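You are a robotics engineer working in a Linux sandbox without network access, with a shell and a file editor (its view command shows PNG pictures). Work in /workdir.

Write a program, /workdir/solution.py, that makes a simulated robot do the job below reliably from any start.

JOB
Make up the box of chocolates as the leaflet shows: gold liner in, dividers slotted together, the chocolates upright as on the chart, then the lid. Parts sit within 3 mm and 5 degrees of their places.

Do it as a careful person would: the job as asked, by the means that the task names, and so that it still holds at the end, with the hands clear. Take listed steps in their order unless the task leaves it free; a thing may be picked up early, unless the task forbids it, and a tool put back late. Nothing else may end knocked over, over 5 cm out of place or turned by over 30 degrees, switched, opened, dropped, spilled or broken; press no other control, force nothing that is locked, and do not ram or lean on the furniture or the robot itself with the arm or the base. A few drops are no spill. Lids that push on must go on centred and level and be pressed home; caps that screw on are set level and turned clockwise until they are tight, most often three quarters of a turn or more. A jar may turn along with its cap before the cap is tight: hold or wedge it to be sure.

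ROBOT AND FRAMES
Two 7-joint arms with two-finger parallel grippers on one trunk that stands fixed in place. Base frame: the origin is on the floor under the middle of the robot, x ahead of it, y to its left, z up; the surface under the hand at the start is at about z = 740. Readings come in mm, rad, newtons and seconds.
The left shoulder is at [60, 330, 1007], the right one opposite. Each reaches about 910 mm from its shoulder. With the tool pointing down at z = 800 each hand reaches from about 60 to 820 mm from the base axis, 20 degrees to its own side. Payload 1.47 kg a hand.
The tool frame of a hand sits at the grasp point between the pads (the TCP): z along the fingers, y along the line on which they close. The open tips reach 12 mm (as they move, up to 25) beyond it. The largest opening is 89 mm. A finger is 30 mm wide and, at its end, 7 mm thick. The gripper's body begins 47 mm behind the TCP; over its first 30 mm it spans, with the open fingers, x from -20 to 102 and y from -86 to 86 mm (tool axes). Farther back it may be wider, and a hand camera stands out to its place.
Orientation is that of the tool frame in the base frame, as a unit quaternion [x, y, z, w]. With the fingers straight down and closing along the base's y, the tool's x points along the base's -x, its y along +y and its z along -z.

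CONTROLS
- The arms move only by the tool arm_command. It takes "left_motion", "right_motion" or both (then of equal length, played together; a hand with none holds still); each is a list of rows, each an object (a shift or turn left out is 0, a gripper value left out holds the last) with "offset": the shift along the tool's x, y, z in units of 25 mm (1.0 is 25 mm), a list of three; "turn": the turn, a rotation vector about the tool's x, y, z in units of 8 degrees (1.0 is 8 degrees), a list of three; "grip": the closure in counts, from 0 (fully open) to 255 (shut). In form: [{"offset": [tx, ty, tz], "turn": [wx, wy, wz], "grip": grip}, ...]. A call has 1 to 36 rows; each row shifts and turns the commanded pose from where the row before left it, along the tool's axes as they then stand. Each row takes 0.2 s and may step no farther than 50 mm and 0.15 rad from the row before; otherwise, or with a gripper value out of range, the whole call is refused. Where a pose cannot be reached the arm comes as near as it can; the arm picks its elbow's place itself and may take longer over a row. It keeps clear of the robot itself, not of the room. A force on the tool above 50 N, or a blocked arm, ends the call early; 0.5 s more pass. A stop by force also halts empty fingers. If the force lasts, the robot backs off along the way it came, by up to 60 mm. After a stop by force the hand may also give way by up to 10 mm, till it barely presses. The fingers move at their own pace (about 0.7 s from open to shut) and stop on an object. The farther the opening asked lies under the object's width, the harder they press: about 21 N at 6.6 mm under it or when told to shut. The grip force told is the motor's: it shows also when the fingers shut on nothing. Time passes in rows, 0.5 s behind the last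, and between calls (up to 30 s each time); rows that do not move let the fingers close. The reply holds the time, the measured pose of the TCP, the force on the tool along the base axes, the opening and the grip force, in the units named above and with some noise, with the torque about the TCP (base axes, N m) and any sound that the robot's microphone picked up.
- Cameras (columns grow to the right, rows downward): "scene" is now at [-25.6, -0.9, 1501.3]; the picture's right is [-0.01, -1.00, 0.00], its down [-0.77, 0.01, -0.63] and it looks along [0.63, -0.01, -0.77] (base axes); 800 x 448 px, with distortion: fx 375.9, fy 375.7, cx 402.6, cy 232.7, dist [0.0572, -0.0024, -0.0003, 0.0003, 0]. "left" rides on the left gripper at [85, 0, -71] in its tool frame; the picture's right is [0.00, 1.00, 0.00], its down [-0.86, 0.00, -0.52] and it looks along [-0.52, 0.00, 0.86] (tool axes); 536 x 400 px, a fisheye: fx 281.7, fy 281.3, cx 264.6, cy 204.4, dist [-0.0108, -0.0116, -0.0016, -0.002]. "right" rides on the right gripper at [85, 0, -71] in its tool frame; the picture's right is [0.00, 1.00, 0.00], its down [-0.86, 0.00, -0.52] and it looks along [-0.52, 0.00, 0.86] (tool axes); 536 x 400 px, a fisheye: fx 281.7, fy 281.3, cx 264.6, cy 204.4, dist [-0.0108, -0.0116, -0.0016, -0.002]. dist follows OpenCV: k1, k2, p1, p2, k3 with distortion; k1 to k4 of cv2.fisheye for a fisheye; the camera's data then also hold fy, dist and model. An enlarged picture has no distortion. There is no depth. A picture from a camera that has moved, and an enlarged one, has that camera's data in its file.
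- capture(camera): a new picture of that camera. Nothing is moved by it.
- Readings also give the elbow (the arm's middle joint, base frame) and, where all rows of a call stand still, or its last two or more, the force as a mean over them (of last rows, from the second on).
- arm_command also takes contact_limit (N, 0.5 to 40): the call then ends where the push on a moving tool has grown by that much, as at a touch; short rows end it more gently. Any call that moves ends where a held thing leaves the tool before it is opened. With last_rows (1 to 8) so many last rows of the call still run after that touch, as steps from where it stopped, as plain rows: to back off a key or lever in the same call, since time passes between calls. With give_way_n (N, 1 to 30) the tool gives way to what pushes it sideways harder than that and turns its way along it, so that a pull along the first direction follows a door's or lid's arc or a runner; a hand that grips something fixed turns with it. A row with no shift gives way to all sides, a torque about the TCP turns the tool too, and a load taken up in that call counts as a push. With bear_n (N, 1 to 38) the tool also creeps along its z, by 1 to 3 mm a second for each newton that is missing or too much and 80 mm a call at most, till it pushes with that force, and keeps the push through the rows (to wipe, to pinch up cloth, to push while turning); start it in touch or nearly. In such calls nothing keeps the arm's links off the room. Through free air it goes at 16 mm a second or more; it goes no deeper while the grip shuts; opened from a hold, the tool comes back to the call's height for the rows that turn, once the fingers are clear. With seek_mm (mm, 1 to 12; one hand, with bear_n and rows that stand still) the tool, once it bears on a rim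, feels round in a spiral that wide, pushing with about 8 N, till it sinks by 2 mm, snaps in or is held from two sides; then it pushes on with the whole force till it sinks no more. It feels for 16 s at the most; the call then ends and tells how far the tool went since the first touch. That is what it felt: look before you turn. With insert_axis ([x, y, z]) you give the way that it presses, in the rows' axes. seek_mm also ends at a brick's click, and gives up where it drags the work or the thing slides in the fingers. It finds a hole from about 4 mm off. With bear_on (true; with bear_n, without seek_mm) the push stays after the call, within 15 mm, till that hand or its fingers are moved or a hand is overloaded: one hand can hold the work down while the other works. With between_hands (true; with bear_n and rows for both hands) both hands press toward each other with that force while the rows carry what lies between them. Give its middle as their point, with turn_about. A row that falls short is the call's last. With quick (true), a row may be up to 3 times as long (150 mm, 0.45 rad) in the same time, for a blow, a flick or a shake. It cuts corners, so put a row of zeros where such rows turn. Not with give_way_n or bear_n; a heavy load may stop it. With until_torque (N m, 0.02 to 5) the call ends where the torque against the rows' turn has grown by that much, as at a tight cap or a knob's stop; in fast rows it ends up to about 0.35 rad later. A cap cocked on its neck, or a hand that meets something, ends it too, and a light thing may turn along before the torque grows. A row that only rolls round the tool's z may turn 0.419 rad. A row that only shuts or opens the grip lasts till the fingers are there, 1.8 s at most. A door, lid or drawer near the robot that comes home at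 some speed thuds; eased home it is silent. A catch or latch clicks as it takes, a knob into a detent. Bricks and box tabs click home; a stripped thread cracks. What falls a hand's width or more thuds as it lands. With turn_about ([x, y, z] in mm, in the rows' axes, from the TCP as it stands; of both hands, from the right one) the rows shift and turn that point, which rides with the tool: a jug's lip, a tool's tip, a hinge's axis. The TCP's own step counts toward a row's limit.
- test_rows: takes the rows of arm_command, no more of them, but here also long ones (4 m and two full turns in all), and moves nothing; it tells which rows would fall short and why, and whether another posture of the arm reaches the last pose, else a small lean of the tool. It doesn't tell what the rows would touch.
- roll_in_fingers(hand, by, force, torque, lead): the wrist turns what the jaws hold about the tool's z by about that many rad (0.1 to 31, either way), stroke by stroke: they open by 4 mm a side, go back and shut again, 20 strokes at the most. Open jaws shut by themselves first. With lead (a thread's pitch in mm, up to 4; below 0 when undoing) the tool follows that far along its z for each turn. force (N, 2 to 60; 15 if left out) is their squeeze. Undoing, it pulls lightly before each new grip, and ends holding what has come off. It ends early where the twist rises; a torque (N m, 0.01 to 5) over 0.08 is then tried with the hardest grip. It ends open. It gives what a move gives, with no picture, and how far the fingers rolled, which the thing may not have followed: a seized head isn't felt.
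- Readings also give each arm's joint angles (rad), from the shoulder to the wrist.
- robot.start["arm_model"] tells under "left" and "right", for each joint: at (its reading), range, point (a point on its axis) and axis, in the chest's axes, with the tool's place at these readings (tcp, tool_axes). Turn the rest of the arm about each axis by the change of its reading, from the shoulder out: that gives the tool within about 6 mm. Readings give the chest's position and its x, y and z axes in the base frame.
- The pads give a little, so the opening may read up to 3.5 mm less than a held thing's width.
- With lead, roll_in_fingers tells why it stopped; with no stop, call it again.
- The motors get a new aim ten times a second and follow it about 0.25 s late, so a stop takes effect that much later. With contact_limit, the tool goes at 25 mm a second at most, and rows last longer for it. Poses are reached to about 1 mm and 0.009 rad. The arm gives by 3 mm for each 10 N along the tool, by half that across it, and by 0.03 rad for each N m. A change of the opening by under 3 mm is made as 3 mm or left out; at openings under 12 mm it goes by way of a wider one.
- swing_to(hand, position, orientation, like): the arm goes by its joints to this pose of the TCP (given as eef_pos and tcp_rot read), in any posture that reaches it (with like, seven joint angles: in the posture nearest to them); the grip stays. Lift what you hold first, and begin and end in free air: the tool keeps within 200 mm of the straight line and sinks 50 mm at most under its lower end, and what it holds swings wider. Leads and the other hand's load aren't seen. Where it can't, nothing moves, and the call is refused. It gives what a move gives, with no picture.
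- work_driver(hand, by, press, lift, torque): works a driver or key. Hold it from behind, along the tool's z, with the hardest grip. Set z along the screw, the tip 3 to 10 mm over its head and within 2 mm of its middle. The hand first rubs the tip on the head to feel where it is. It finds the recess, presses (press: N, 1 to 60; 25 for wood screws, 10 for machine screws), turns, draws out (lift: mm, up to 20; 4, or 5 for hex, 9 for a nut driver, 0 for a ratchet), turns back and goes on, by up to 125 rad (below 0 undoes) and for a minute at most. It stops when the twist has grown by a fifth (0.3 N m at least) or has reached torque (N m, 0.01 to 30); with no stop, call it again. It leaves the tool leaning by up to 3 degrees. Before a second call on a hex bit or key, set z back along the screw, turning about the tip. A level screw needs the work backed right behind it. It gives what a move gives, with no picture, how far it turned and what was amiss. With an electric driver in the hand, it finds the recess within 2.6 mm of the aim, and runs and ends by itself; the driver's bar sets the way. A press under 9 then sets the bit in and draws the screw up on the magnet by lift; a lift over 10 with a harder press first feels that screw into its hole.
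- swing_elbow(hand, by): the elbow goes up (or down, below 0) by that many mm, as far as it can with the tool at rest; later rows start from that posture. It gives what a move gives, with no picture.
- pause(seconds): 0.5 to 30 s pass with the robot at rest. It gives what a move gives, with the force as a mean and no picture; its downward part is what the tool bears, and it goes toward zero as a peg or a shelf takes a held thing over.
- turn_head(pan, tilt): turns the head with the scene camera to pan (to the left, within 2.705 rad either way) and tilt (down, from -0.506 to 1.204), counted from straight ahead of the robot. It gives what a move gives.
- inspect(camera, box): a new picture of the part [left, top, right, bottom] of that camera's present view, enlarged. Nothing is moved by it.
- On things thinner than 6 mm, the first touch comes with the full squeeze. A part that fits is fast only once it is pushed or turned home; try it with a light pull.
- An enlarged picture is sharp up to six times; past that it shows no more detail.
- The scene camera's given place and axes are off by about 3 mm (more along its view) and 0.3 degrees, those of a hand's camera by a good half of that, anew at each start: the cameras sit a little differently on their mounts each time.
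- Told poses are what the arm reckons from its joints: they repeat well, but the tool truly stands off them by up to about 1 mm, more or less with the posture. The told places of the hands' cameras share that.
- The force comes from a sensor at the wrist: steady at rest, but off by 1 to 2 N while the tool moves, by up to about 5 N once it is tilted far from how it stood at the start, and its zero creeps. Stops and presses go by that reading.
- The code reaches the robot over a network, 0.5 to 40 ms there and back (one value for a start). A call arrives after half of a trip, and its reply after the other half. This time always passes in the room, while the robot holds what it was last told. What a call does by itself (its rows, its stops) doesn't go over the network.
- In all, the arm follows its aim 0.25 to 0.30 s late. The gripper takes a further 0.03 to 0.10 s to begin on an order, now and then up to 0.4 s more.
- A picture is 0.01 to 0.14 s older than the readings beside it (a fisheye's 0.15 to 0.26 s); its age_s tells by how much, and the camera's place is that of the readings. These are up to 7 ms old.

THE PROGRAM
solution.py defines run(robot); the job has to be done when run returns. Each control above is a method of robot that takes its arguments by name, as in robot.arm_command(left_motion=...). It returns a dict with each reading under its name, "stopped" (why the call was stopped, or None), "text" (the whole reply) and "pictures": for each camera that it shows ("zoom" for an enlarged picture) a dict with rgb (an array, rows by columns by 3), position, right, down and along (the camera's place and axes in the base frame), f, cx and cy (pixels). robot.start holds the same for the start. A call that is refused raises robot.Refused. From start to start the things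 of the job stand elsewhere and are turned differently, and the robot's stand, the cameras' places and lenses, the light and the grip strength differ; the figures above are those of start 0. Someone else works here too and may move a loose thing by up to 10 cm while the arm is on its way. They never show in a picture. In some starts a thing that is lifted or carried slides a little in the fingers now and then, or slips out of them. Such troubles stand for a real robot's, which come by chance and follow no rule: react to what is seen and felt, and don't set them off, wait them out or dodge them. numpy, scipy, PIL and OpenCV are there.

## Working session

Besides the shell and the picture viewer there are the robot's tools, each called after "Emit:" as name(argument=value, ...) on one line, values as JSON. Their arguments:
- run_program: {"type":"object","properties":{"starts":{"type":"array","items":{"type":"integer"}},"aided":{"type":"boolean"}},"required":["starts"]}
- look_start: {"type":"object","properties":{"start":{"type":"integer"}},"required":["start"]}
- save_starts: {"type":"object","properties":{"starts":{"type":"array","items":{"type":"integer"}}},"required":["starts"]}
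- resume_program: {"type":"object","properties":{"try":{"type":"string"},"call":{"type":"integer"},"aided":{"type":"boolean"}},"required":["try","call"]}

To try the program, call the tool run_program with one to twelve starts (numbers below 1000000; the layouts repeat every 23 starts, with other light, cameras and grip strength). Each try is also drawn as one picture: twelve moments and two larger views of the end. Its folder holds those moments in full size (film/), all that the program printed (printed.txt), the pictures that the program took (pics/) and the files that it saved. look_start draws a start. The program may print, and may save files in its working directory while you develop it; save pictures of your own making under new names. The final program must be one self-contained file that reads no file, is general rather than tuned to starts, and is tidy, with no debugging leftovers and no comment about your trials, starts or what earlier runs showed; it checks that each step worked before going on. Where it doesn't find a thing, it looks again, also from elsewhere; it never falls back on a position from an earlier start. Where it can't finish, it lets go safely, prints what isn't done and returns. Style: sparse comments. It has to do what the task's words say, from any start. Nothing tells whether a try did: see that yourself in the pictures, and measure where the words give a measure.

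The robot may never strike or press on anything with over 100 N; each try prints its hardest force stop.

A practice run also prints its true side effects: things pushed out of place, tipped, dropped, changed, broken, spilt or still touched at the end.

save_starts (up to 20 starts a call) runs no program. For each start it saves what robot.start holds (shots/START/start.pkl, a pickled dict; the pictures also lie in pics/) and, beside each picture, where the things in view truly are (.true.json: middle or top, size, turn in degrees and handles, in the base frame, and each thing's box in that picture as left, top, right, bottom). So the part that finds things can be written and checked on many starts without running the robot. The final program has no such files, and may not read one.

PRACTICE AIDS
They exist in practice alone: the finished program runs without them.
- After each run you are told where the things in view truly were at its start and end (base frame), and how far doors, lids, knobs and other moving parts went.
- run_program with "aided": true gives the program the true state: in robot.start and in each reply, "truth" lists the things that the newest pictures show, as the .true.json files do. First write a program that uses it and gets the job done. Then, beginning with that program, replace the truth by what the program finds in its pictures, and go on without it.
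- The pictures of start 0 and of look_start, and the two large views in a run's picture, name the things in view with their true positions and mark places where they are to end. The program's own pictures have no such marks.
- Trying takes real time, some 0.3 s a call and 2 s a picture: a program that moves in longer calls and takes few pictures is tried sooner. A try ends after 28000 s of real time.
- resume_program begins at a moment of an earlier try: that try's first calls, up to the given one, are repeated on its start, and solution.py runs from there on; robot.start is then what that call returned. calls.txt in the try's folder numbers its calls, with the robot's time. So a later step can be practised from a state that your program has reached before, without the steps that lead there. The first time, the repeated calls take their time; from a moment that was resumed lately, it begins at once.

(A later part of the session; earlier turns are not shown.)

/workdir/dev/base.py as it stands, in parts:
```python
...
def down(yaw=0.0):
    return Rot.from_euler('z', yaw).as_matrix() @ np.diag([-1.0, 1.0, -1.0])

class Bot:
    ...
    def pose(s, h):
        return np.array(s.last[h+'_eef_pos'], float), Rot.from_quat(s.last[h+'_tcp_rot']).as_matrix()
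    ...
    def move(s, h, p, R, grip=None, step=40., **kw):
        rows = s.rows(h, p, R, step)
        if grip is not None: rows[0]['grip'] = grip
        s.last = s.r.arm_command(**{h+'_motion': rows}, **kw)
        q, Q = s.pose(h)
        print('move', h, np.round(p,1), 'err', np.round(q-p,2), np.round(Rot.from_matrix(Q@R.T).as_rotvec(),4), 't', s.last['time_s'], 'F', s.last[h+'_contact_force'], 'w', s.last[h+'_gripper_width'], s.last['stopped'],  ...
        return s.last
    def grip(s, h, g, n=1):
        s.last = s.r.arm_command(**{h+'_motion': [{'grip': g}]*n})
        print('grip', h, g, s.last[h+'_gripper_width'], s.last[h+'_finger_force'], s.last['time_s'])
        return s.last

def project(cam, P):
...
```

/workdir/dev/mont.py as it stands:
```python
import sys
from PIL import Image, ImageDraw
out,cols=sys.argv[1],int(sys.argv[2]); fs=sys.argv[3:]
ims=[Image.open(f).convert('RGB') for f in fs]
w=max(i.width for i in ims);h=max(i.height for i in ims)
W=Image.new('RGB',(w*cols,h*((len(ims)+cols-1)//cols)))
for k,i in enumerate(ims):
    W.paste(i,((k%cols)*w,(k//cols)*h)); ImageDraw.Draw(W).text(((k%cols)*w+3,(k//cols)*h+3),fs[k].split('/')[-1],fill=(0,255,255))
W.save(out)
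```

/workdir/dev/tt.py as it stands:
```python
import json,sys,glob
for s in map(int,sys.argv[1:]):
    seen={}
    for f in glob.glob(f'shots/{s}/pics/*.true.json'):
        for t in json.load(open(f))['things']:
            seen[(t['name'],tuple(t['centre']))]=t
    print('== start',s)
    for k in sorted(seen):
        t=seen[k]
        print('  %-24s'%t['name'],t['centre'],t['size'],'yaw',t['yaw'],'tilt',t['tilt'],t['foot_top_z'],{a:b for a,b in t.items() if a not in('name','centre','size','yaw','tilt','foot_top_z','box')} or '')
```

Emit:
run_program(starts=[23,24,25])

```text
start 23: the program ran to its end; ended at 4 s after 9 calls; force stops 0; side effects: none; picture: runs/005_start23/film.png
truly, at the start (base frame, mm): red box bottom middle [499.0, 7.0, 753.0], turned 82.0 degrees; gold liner middle [787.0, 230.0, 758.0], turned -90.0 degrees; long divider middle [670.0, -280.0, 762.0], turned -90.0 degrees; long divider middle [700.0, -280.0, 762.0], turned -90.0 degrees; short divider middle [580.0, -280.0, 762.0], turned -90.0 degrees; short divider middle [610.0, -280.0, 762.0], turned -90.0 degrees; short divider middle [640.0, -280.0, 762.0], turned -90.0 degrees; raspberry chocolate middle [651.0, 54.0, 758.0], turned -113.0 degrees; white chocolate middle [516.0, 249.0, 755.0], turned 143.0 degrees; green tea chocolate middle [539.0, 163.0, 758.0], turned -77.0 degrees; dark chocolate middle [610.0, 375.0, 758.0], turned -90.0 degrees; gold foil chocolate middle [452.0, 161.0, 750.0], turned 92.0 degrees; strawberry chocolate middle [516.0, 341.0, 755.0], turned -76.0 degrees; strawberry chocolate middle [569.0, 318.0, 758.0], turned -116.0 degrees; gold foil chocolate middle [764.0, 14.0, 760.0], turned 50.0 degrees; dark chocolate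 middle [750.0, 384.0, 758.0], turned -42.0 degrees
truly, at the end (base frame, mm): red box bottom middle [499.0, 7.0, 753.0], turned 82.0 degrees; gold liner middle [787.0, 230.0, 758.0], turned -90.0 degrees; long divider middle [670.0, -280.0, 762.0], turned -90.0 degrees; long divider middle [700.0, -280.0, 762.0], turned -90.0 degrees; short divider middle [580.0, -280.0, 762.0], turned -90.0 degrees; short divider middle [610.0, -280.0, 762.0], turned -90.0 degrees; short divider middle [640.0, -280.0, 762.0], turned -90.0 degrees; raspberry chocolate middle [651.0, 54.0, 758.0], turned -113.0 degrees; white chocolate middle [516.0, 249.0, 755.0], turned 143.0 degrees; green tea chocolate middle [539.0, 163.0, 758.0], turned -77.0 degrees; dark chocolate middle [610.0, 375.0, 758.0], turned -90.0 degrees; gold foil chocolate middle [452.0, 161.0, 750.0], turned 92.0 degrees; strawberry chocolate middle [516.0, 341.0, 755.0], turned -76.0 degrees; strawberry chocolate middle [569.0, 318.0, 758.0], turned -116.0 degrees; gold foil chocolate middle [764.0, 14.0, 760.0], turned 50.0 degrees; dark chocolate middle [750.0, 384.0, 758.0], turned -42.0 degrees
[186, 208, 357, 308] 1286.1
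[324, 211, 474, 312] 1272.6
[448, 213, 617, 317] 1237.8
[232, 140, 368, 228] 1464.5
[342, 143, 463, 230] 1481.0
[442, 144, 576, 232] 1464.5

start 24: the program ran to its end; ended at 4 s after 9 calls; force stops 0; side effects: none; picture: runs/005_start24/film.png
truly, at the start (base frame, mm): red box bottom middle [636.0, 4.0, 756.0], turned 18.0 degrees; gold liner middle [787.0, 280.0, 758.0], turned -90.0 degrees; long divider middle [670.0, -230.0, 762.0], turned -90.0 degrees; long divider middle [700.0, -230.0, 762.0], turned -90.0 degrees; short divider middle [580.0, -230.0, 762.0], turned -90.0 degrees; short divider middle [610.0, -230.0, 762.0], turned -90.0 degrees; short divider middle [640.0, -230.0, 762.0], turned -90.0 degrees; raspberry chocolate middle [628.0, 194.0, 758.0], turned 77.0 degrees; white chocolate middle [670.0, 404.0, 758.0], turned -121.0 degrees; green tea chocolate middle [383.0, 161.0, 750.0], turned 4.0 degrees; dark chocolate middle [551.0, 436.0, 758.0], turned 90.0 degrees; gold foil chocolate middle [673.0, 272.0, 758.0], turned -154.0 degrees; strawberry chocolate middle [579.0, 287.0, 758.0], turned -122.0 degrees; strawberry chocolate middle [516.0, 350.0, 755.0], turned 119.0 degrees; gold foil chocolate middle [816.0, -93.0, 758.0], turned -54.0 degrees; dark chocolate middle [724.0, 406.0, 758.0], turned 62.0 degrees
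truly, at the end (base frame, mm): red box bottom middle [636.0, 4.0, 756.0], turned 18.0 degrees; gold liner middle [787.0, 280.0, 758.0], turned -90.0 degrees; long divider middle [670.0, -230.0, 762.0], turned -90.0 degrees; long divider middle [700.0, -230.0, 762.0], turned -90.0 degrees; short divider middle [580.0, -230.0, 762.0], turned -90.0 degrees; short divider middle [610.0, -230.0, 762.0], turned -90.0 degrees; short divider middle [640.0, -230.0, 762.0], turned -90.0 degrees; raspberry chocolate middle [628.0, 194.0, 758.0], turned 77.0 degrees; white chocolate middle [670.0, 404.0, 758.0], turned -121.0 degrees; green tea chocolate middle [383.0, 161.0, 750.0], turned 4.0 degrees; dark chocolate middle [551.0, 436.0, 758.0], turned 90.0 degrees; gold foil chocolate middle [673.0, 272.0, 758.0], turned -154.0 degrees; strawberry chocolate middle [579.0, 287.0, 758.0], turned -122.0 degrees; strawberry chocolate middle [516.0, 350.0, 755.0], turned 119.0 degrees; gold foil chocolate middle [816.0, -93.0, 758.0], turned -54.0 degrees; dark chocolate middle [724.0, 406.0, 758.0], turned 62.0 degrees
[124, 201, 344, 330] 1286.7
[302, 205, 496, 335] 1275.4
[462, 208, 681, 343] 1230.3
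[183, 114, 359, 227] 1471.0
[325, 117, 481, 230] 1471.0
[454, 119, 628, 233] 1459.4

start 25: the program ran to its end; ended at 4 s after 9 calls; force stops 0; side effects: none; picture: runs/005_start25/film.png
truly, at the start (base frame, mm): red box bottom middle [554.0, -30.0, 753.0], turned 91.0 degrees; gold liner middle [905.0, 249.0, 758.0], turned 94.0 degrees; long divider middle [720.0, -330.0, 762.0], turned -90.0 degrees; long divider middle [750.0, -330.0, 762.0], turned -90.0 degrees; short divider middle [630.0, -330.0, 762.0], turned -90.0 degrees; short divider middle [660.0, -330.0, 762.0], turned -90.0 degrees; short divider middle [690.0, -330.0, 762.0], turned -90.0 degrees; raspberry chocolate middle [665.0, -69.0, 758.0], turned 51.0 degrees; white chocolate middle [579.0, 204.0, 758.0], turned 103.0 degrees; green tea chocolate middle [613.0, 99.0, 758.0], turned -65.0 degrees; dark chocolate middle [601.0, 347.0, 758.0], turned 50.0 degrees; gold foil chocolate middle [685.0, 83.0, 758.0], turned -73.0 degrees; strawberry chocolate middle [626.0, 266.0, 758.0], turned 140.0 degrees; strawberry chocolate middle [678.0, 278.0, 758.0], turned 105.0 degrees; gold foil chocolate middle [795.0, -177.0, 759.0], turned 157.0 degrees; dark chocolate middle [786.0, 298.0, 758.0], turned -40.0 degrees
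truly, at the end (base frame, mm): red box bottom middle [554.0, -30.0, 753.0], turned 91.0 degrees; gold liner middle [905.0, 249.0, 758.0], turned 94.0 degrees; long divider middle [720.0, -330.0, 762.0], turned -90.0 degrees; long divider middle [750.0, -330.0, 762.0], turned -90.0 degrees; short divider middle [630.0, -330.0, 762.0], turned -90.0 degrees; short divider middle [660.0, -330.0, 762.0], turned -90.0 degrees; short divider middle [690.0, -330.0, 762.0], turned -90.0 degrees; raspberry chocolate middle [665.0, -69.0, 758.0], turned 51.0 degrees; white chocolate middle [579.0, 204.0, 758.0], turned 103.0 degrees; green tea chocolate middle [613.0, 99.0, 758.0], turned -65.0 degrees; dark chocolate middle [601.0, 347.0, 758.0], turned 50.0 degrees; gold foil chocolate middle [685.0, 83.0, 758.0], turned -73.0 degrees; strawberry chocolate middle [626.0, 266.0, 758.0], turned 140.0 degrees; strawberry chocolate middle [678.0, 278.0, 758.0], turned 105.0 degrees; gold foil chocolate middle [795.0, -177.0, 759.0], turned 157.0 degrees; dark chocolate middle [786.0, 298.0, 758.0], turned -40.0 degrees
[147, 204, 349, 322] 1292.2
[310, 207, 488, 327] 1268.6
[457, 210, 657, 334] 1231.2
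[200, 124, 362, 227] 1482.1
[331, 126, 474, 230] 1468.2
[450, 128, 609, 233] 1455.6
```

```bash
cd /workdir; ls runs
```

```text
002_start1
004_start0
005_start23
005_start24
005_start25
```

```bash
cd /workdir; P=runs/005_start25/pics; ls $P/*.png; python3 dev/mont.py dev/m1.png 2 $P/004_zoom.png $P/005_zoom.png $P/007_zoom.png $P/008_zoom.png
cat > dev/kin.py <<'E'
import numpy as np, pickle
from scipy.spatial.transform import Rotation as Rot
st=pickle.load(open('/workdir/shots/0/start.pkl','rb'))
for h in ('left','right'):
    m=st['arm_model'][h]
    pts=np.array(m['point']);ax=np.array(m['axis']);ax/=np.linalg.norm(ax,axis=1)[:,None];at=np.array(m['at'])
    tcp=np.array(m['tcp']);R=np.array(m['tool_axes']).T
    # zero configuration
    for i in range(6,-1,-1):
        Q=Rot.from_rotvec(-ax[i]*at[i]).as_matrix()
        pts[i+1:]=(pts[i+1:]-pts[i])@Q.T+pts[i]; ax[i+1:]=ax[i+1:]@Q.T; tcp=Q@(tcp-pts[i])+pts[i]; R=Q@R
    np.set_printoptions(precision=3,suppress=True)
    print(h);print(np.c_[pts,ax]);print(tcp);print(R)
E
python3 dev/kin.py
```

```text
runs/005_start25/pics/000_left.png
runs/005_start25/pics/000_right.png
runs/005_start25/pics/000_scene.png
runs/005_start25/pics/003_scene.png
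runs/005_start25/pics/004_zoom.png
runs/005_start25/pics/005_zoom.png
runs/005_start25/pics/006_zoom.png
runs/005_start25/pics/007_zoom.png
runs/005_start25/pics/008_zoom.png
runs/005_start25/pics/009_zoom.png
left
[[ 60.    330.      0.      0.      0.     -1.   ]
 [ 60.    330.      0.     -0.      1.      0.   ]
 [ 59.979 330.057 292.972  -0.      0.     -1.   ]
 [112.483 329.964 293.02    0.      1.     -0.   ]
 [ 35.08  330.038 635.542  -0.      0.     -1.   ]
 [ 35.08  330.038 635.542   0.      1.      0.   ]
 [-40.942 329.98  732.477  -0.      0.     -1.   ]]
[-40.943 329.903 882.277]
[[-1. -0.  0.]
 [ 0. -1. -0.]
 [ 0. -0.  1.]]
right
[[  60.    -330.       0.       0.       0.       1.   ]
 [  60.    -330.       0.      -0.       1.       0.   ]
 [  59.989 -329.989  293.031   -0.      -0.       1.   ]
 [ 112.459 -329.988  292.991   -0.       1.       0.   ]
 [  34.905 -330.062  635.51    -0.      -0.       1.   ]
 [  34.905 -330.062  635.51    -0.       1.       0.   ]
 [ -41.07  -329.989  732.524   -0.      -0.       1.   ]]
[ -41.075 -329.93   882.323]
[[-1.  0. -0.]
 [-0. -1. -0.]
 [-0. -0.  1.]]
```

View /workdir/dev/m1.png

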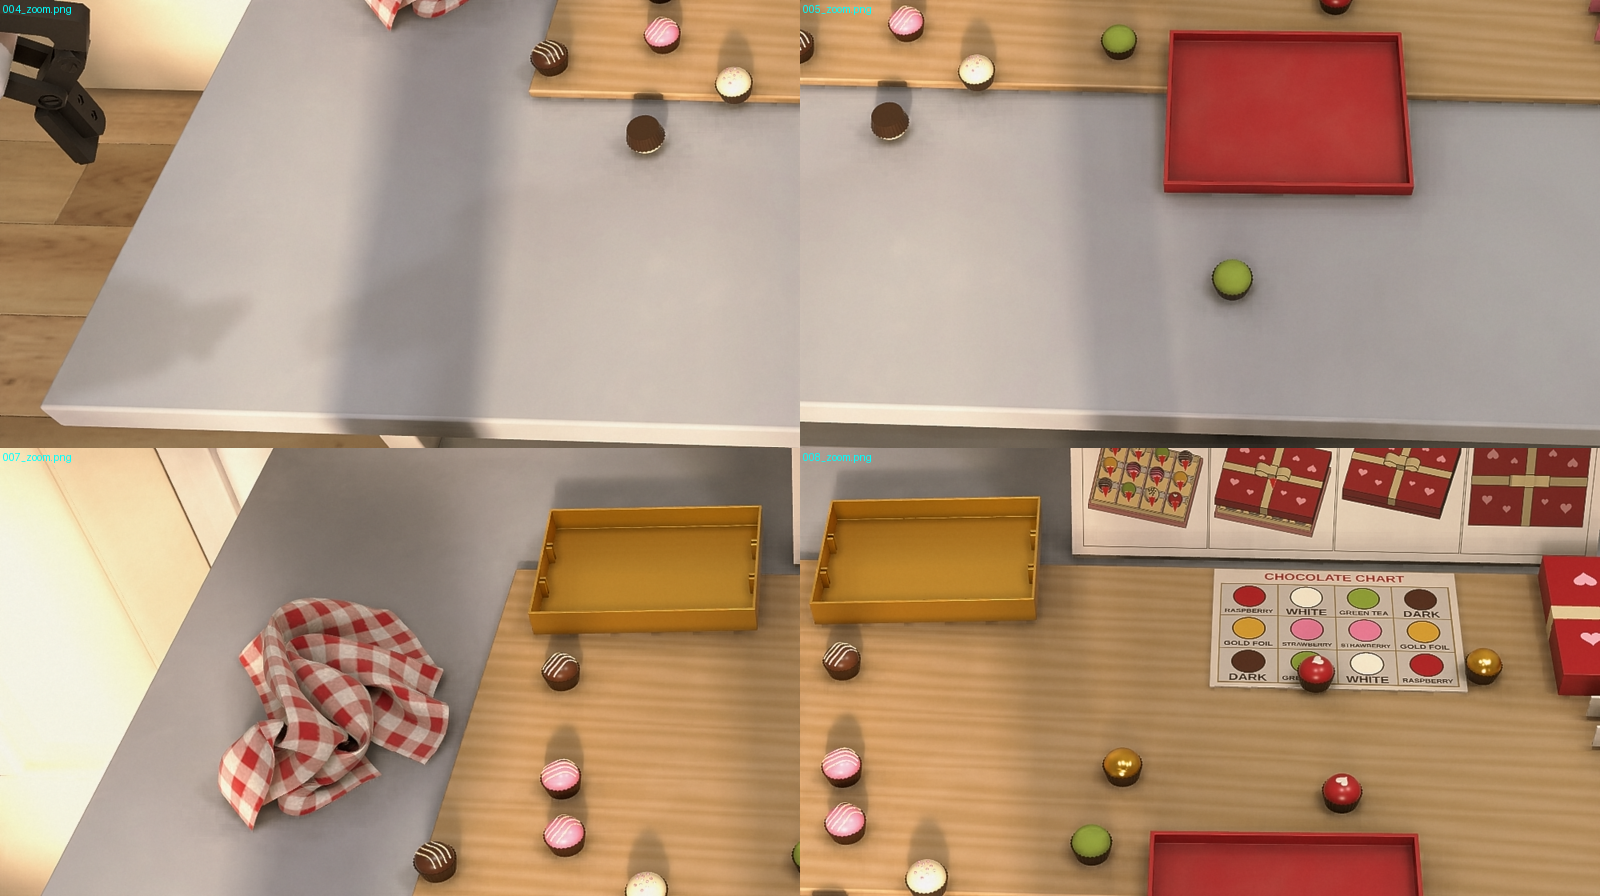

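View /workdir/dev/ov1.png

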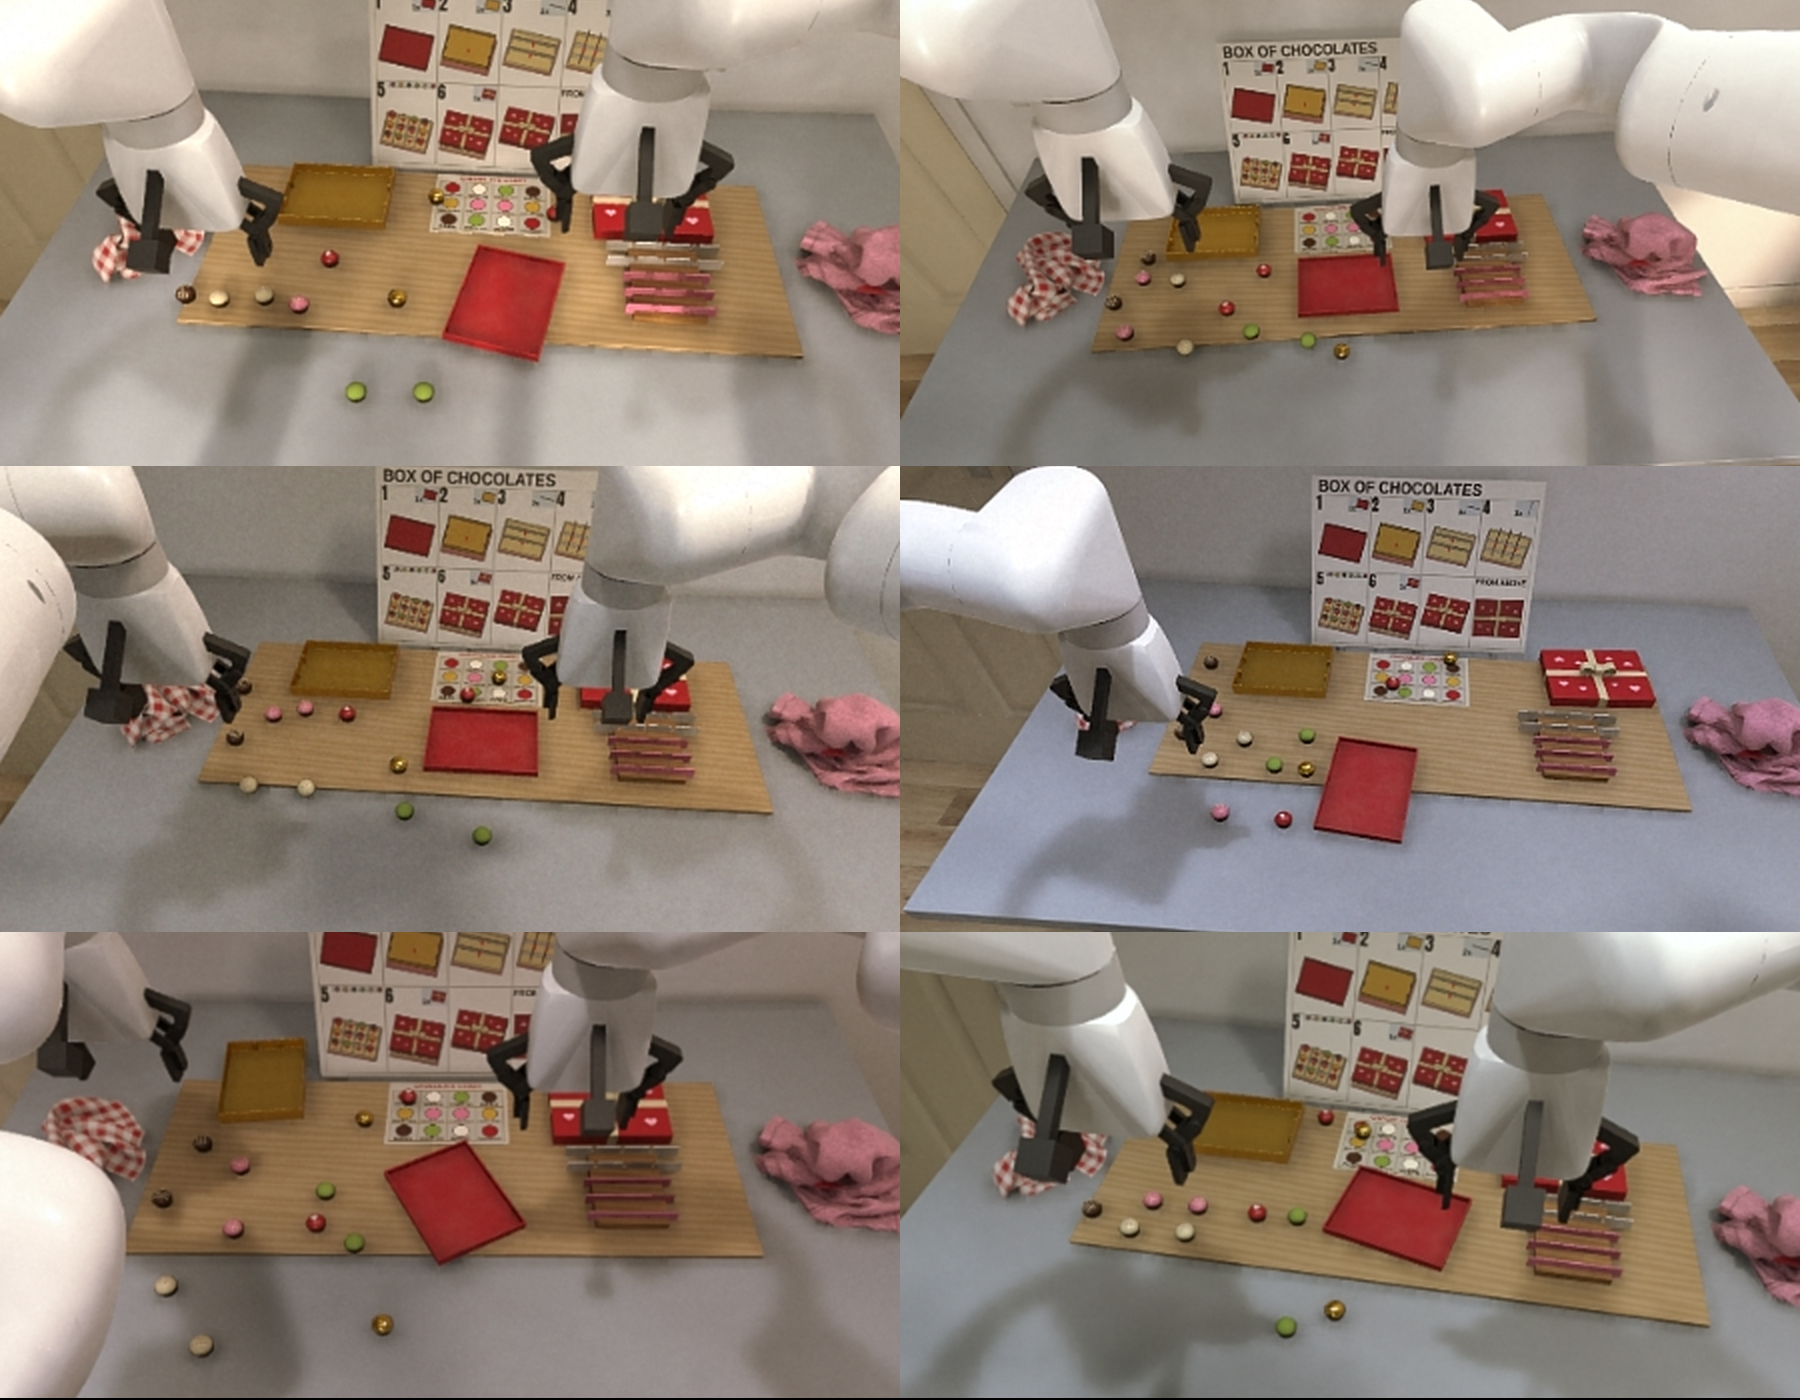

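View /workdir/dev/ov2.png

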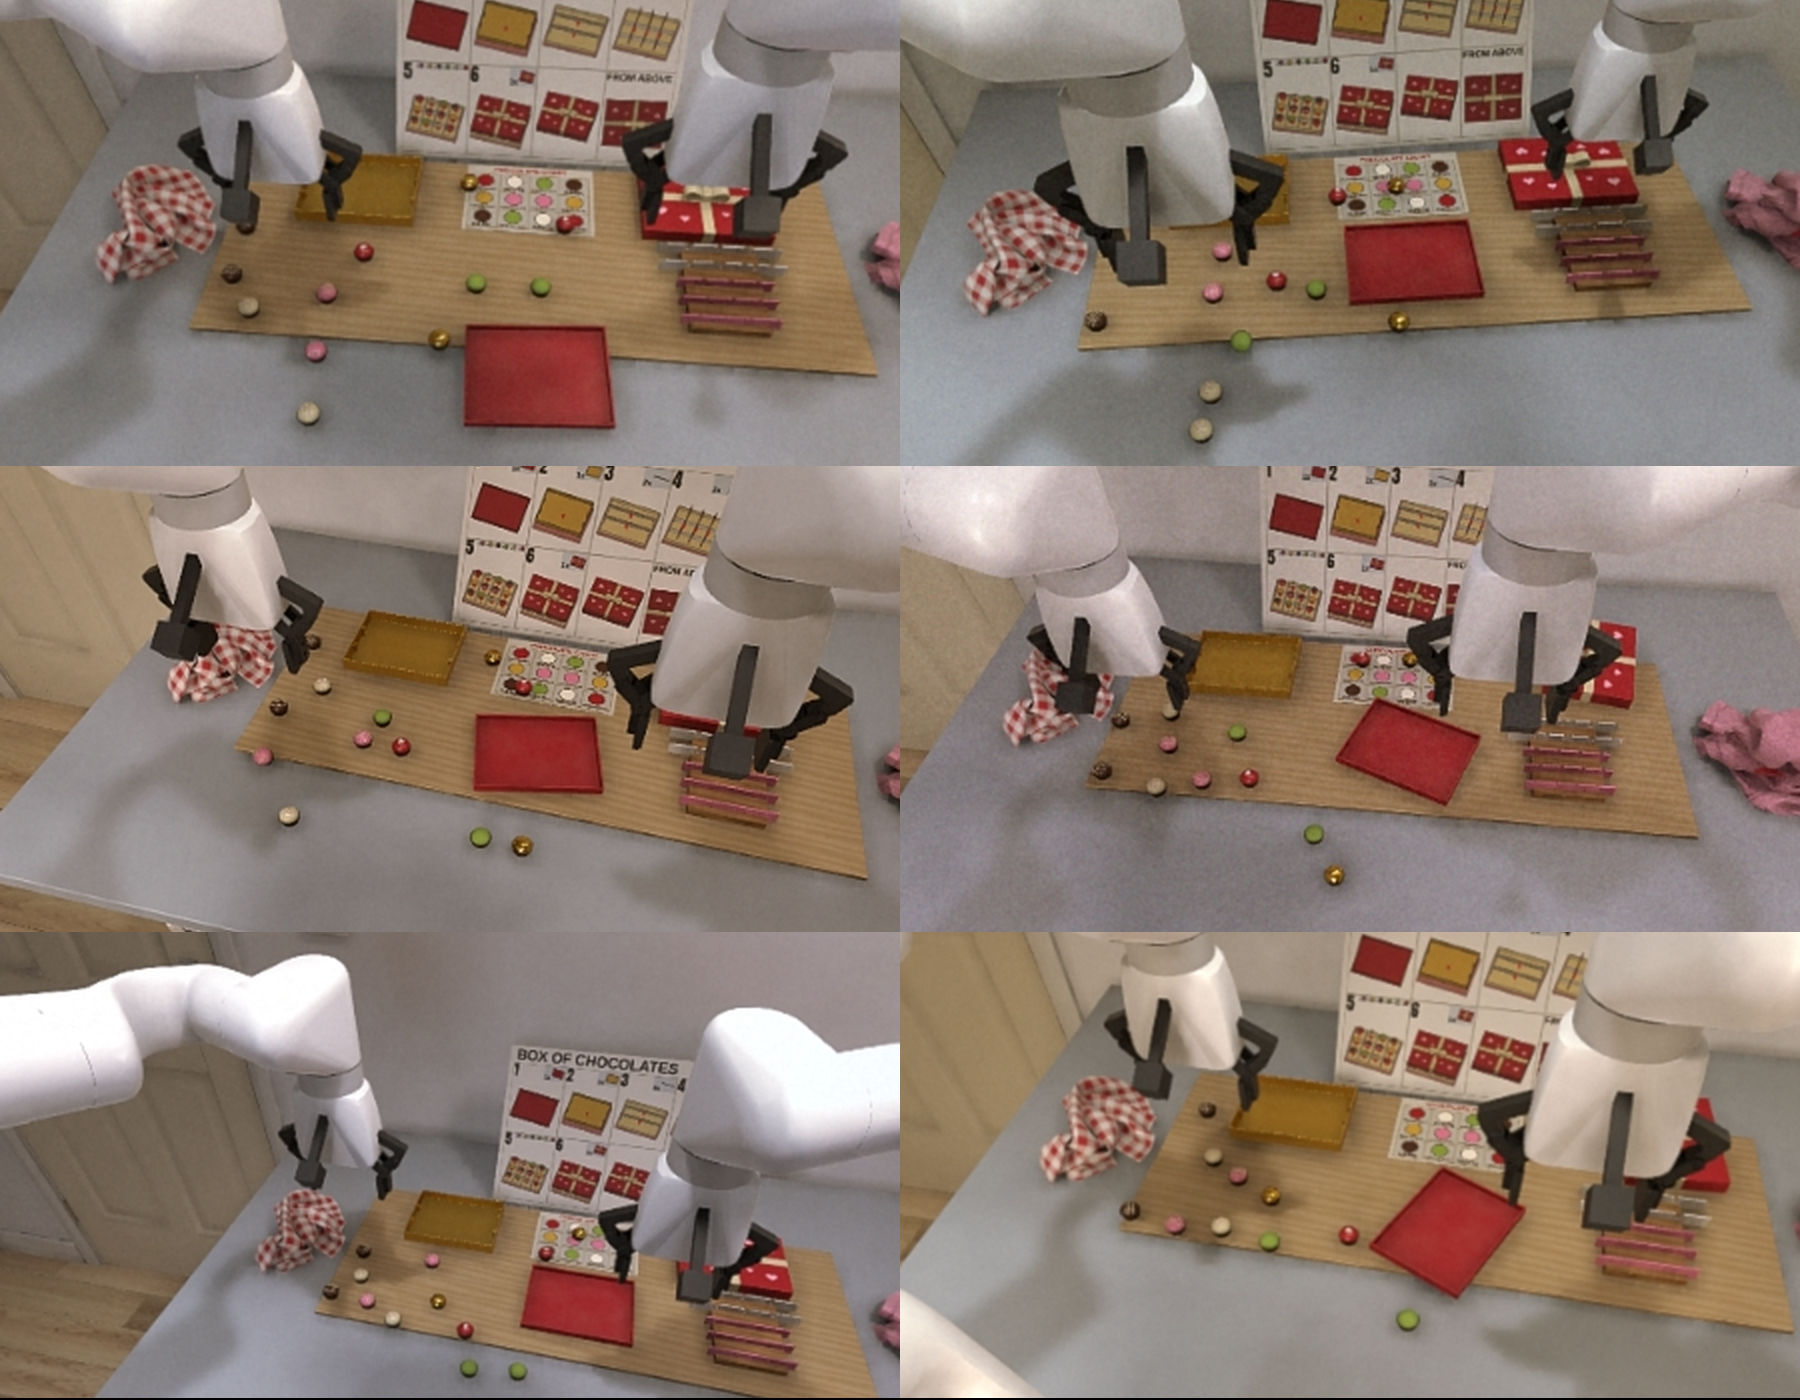

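View /workdir/dev/ov3.png

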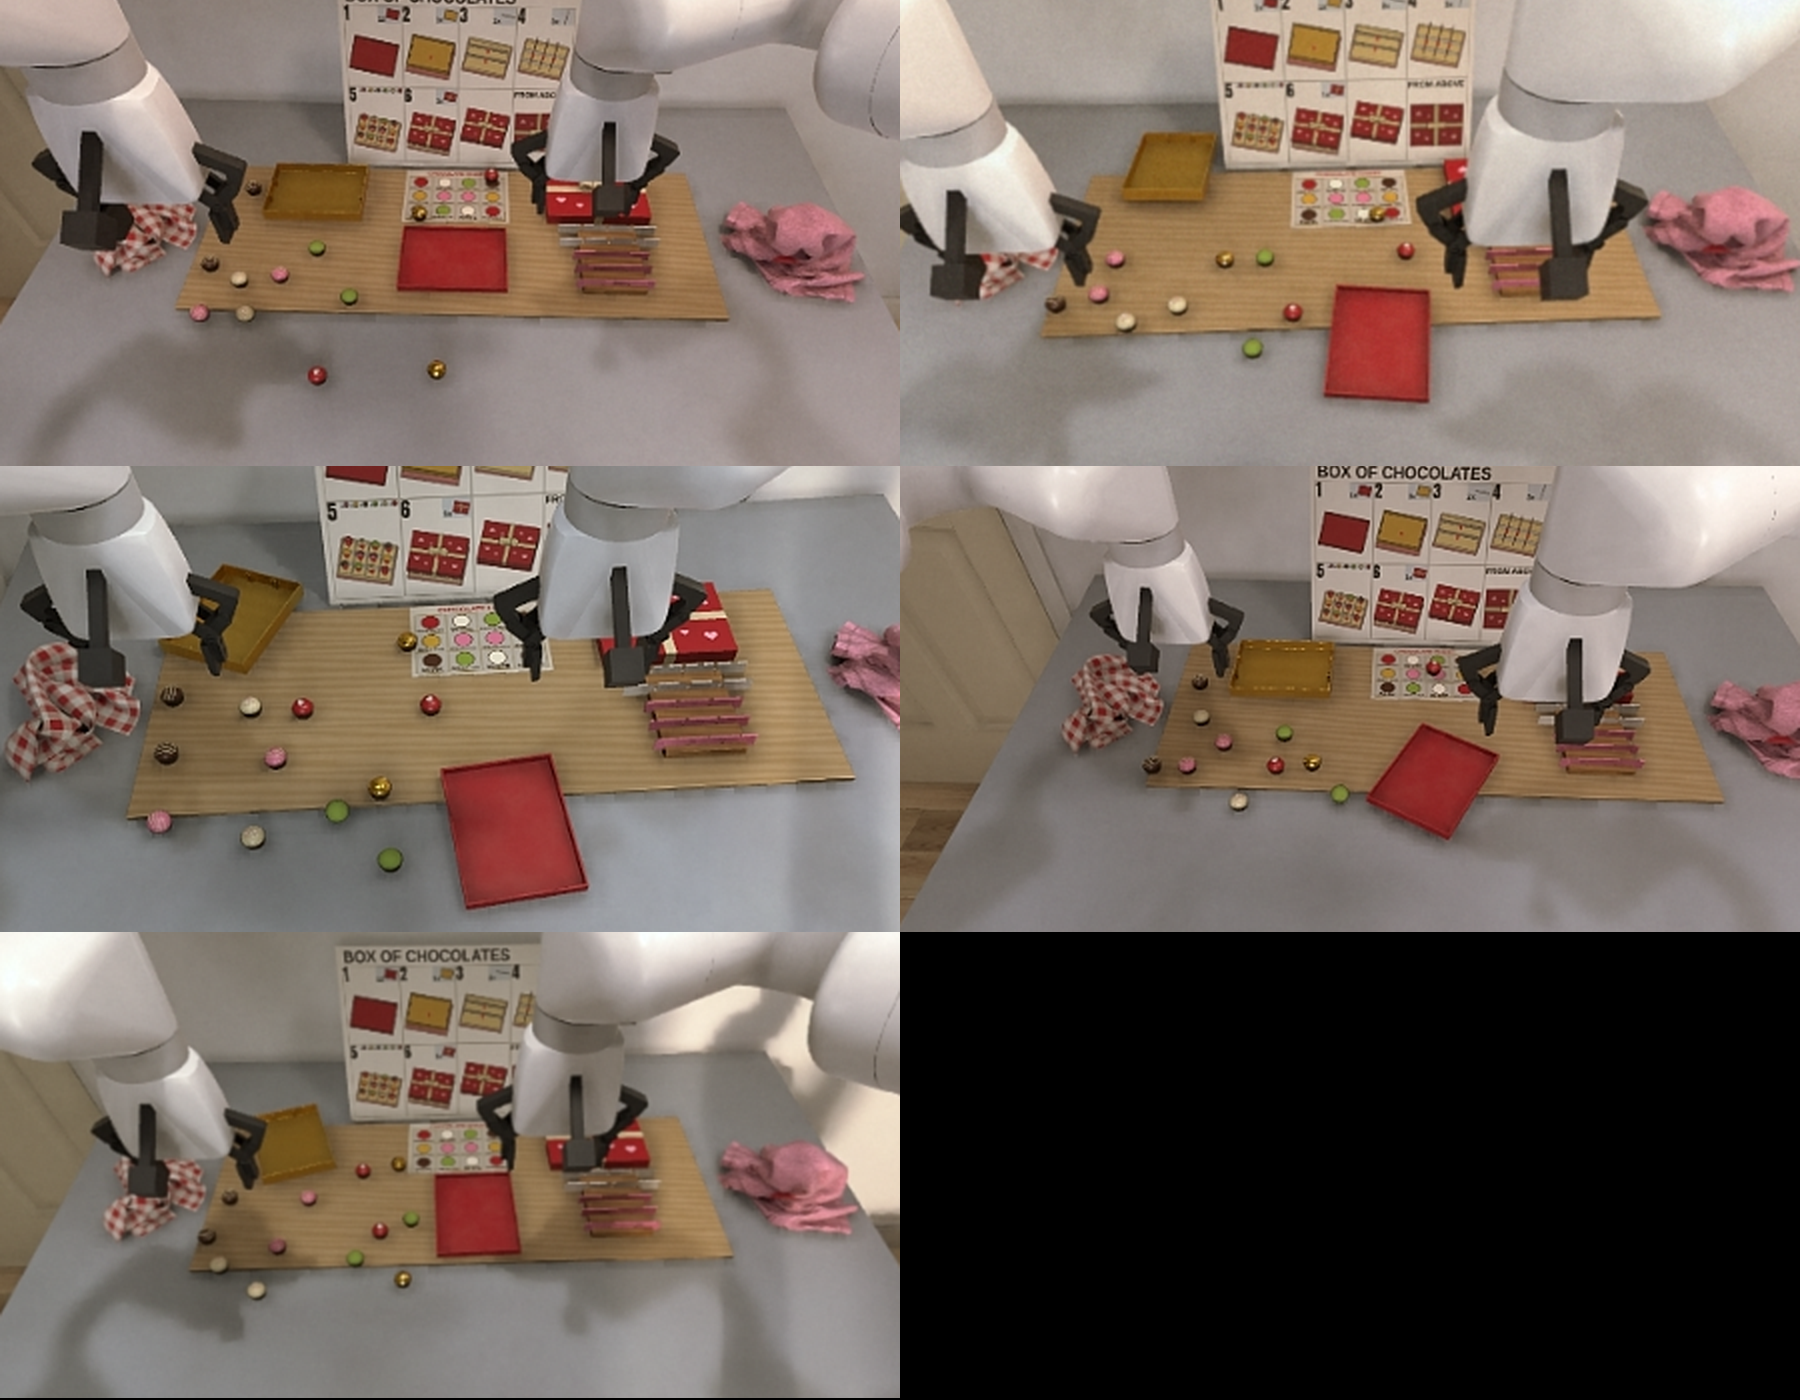

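```bash
cd /workdir
cat >> dev/base.py <<'E'

def zoom(robot, h, cam, pts):
    uv = project(cam, pts)
    lo, hi = np.maximum(uv.min(0), 0), np.minimum(uv.max(0), [535, 399])
    return robot.inspect(camera=h, box=[int(lo[0]), int(lo[1]), int(hi[0])+1, int(hi[1])+1])['pictures']['zoom']

def cube(c, s):
    return np.array(c)+np.array([[a,b,d] for a in (-1,1) for b in (-1,1) for d in (-1,1)])*np.array(s)/2

def tilt(R, az, ang):
    return Rot.from_rotvec(np.array([np.sin(az), -np.cos(az), 0])*ang).as_matrix() @ R

def handcam(b, h):
    p, R = b.pose(h); c = dict(b.r.start['pictures'][h])
    c['position'] = p + R @ [85, 0, -71]; c['right'] = R @ [0,1,0]; c['down'] = R @ [-.8565,0,-.5163]; c['along'] = R @ [-.5163,0,.8565]
    return c
E
cat > dev/e3.py <<'E'
def run(robot):
    import sys
    sys.stdout = open('log.txt','w')
    b = Bot(robot)
    Z = lambda h, c, s: zoom(robot, h, handcam(b, h), cube(c, s))
    b.move('right', [400,-330,900], down(0))
    b.move('left', [400,400,900], down(0))
    # fingers
    for g in (0, 100, 170, 215, 250):
        b.grip('right', g, 2)
        robot.inspect(camera='right', box=[110,190,420,400] if g<150 else [190,200,340,350])
    # small moves
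    for d in ([.2,0,0],[.2,0,0],[.2,0,0],[.5,0,0],[-.2,0,0],[-.2,0,0],[-.5,0,0],[0,.3,0],[0,.3,0],[0,-.3,0],[0,-.3,0],[0,0,.3],[0,0,.3],[0,0,-.3],[0,0,0],[0,0,0],[0,2,0],[0,-2,0],[2,0,0],[-2,0,0]):
        b.last = robot.arm_command(right_motion=[{'offset': [v/25 for v in d]}])
        print(d, b.last['right_eef_pos'], b.last['right_tcp_rot'], b.last['right_joint angles'], b.last['time_s'])
    for d in (.1,.1,.1,.3,-.1,-.1,-.3,1,-1):
        b.last = robot.arm_command(right_motion=[{'turn': [0,0,d/8]}])
        print(d, b.last['right_eef_pos'], b.last['right_tcp_rot'], b.last['right_joint angles'], b.last['time_s'])
    b.grip('right', 0)
    # dividers, lid
    b.move('right', [560,-330,815], down(0))
    Z('right', [530,-330,762],[20,130,20]); Z('right', [620,-330,762],[20,170,20]); Z('right',[620,-290,765],[10,20,20])
    b.move('right', [560,-230,815], down(0))
    Z('right', [530,-330,762],[20,130,20])
    b.move('right', [740,-330,850], down(0))
    Z('right', [735,-333,770],[150,190,30]); Z('right',[735,-333,775],[40,80,30])
    b.move('right', [730,-330,850], down(-np.pi/2))
    Z('right', [735,-333,770],[150,190,30]); Z('right',[735,-333,775],[40,80,30])
    b.move('right', [680,-330,850], down(-np.pi))
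    Z('right', [735,-333,770],[150,190,30]); Z('right',[735,-333,775],[40,80,30])
    b.move('right', [585,-70,830], down(-np.pi))
    Z('right', [585,-70,755],[146,188,15])
    b.move('right', [585,-70,830], down(-np.pi/2))
    Z('right', [585,-70,755],[146,188,15])
    b.move('right', [585,-70,830], down(0))
    Z('right', [585,-70,755],[146,188,15])
    b.move('right', [400,-330,900], down(0))
    # liner
    b.move('left', [737,180,840], down(0))
    Z('left', [737,180,758],[138,180,22]); Z('left', [716,262,758],[20,20,24])
    b.move('left', [716,180,810], down(np.pi/2))
    Z('left', [737,180,758],[138,180,22]); Z('left', [716,98,758],[20,20,24])
    b.move('left', [660,180,840], down(np.pi))
    Z('left', [737,180,758],[138,180,22]); Z('left', [716,98,758],[20,20,24])
    b.move('left', [600,180,850], down(0))
    b.move('left', [569,177,800], down(0))
    Z('left', [569,177,758],[30,30,24]); Z('left', [513,155,758],[30,30,24])
    b.move('left', [480,177,800], down(0))
    Z('left', [569,177,758],[30,30,24]); Z('left', [513,155,758],[30,30,24])
    b.move('left', [423,40,810], down(0))
    Z('left', [423,12,753],[36,36,30])
    b.move('left', [330,40,810], down(0))
    Z('left', [423,12,753],[36,36,30])
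    sys.stdout.flush()
E
cat dev/base.py dev/e3.py > solution.py
```

```text
(no output)
```

Emit:
run_program(starts=[3])

```text
start 3: the program ran to its end; ended at 73 s after 84 calls; force stops 0; side effects: none; picture: runs/006_start3/film.png
truly, at the start (base frame, mm): red box bottom middle [585.0, -70.0, 754.0], turned -90.0 degrees; gold liner middle [737.0, 180.0, 758.0], turned -90.0 degrees; long divider middle [620.0, -330.0, 762.0], turned -90.0 degrees; long divider middle [650.0, -330.0, 762.0], turned -90.0 degrees; short divider middle [530.0, -330.0, 762.0], turned -90.0 degrees; short divider middle [560.0, -330.0, 762.0], turned -90.0 degrees; short divider middle [590.0, -330.0, 762.0], turned -90.0 degrees; raspberry chocolate middle [423.0, 12.0, 753.0], turned 136.0 degrees; white chocolate middle [381.0, 217.0, 750.0], turned -146.0 degrees; green tea chocolate middle [513.0, 155.0, 758.0], turned -133.0 degrees; dark chocolate middle [560.0, 325.0, 758.0], turned -90.0 degrees; gold foil chocolate middle [390.0, 22.0, 750.0], turned -47.0 degrees; strawberry chocolate middle [569.0, 177.0, 758.0], turned -4.0 degrees; strawberry chocolate middle [631.0, 293.0, 758.0], turned -100.0 degrees; gold foil chocolate middle [737.0, -116.0, 760.0], turned -93.0 degrees; dark chocolate middle [691.0, 332.0, 758.0], turned 69.0 degrees
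truly, at the end (base frame, mm): red box bottom middle [585.0, -70.0, 754.0], turned -90.0 degrees; gold liner middle [737.0, 180.0, 758.0], turned -90.0 degrees; long divider middle [620.0, -330.0, 762.0], turned -90.0 degrees; long divider middle [650.0, -330.0, 762.0], turned -90.0 degrees; short divider middle [530.0, -330.0, 762.0], turned -90.0 degrees; short divider middle [560.0, -330.0, 762.0], turned -90.0 degrees; short divider middle [590.0, -330.0, 762.0], turned -90.0 degrees; raspberry chocolate middle [423.0, 12.0, 753.0], turned 136.0 degrees; white chocolate middle [381.0, 217.0, 750.0], turned -146.0 degrees; green tea chocolate middle [513.0, 155.0, 758.0], turned -133.0 degrees; dark chocolate middle [560.0, 325.0, 758.0], turned -90.0 degrees; gold foil chocolate middle [390.0, 22.0, 750.0], turned -47.0 degrees; strawberry chocolate middle [569.0, 177.0, 758.0], turned -4.0 degrees; strawberry chocolate middle [631.0, 293.0, 758.0], turned -100.0 degrees; gold foil chocolate middle [737.0, -116.0, 760.0], turned -93.0 degrees; dark chocolate middle [691.0, 332.0, 758.0], turned 69.0 degrees
```

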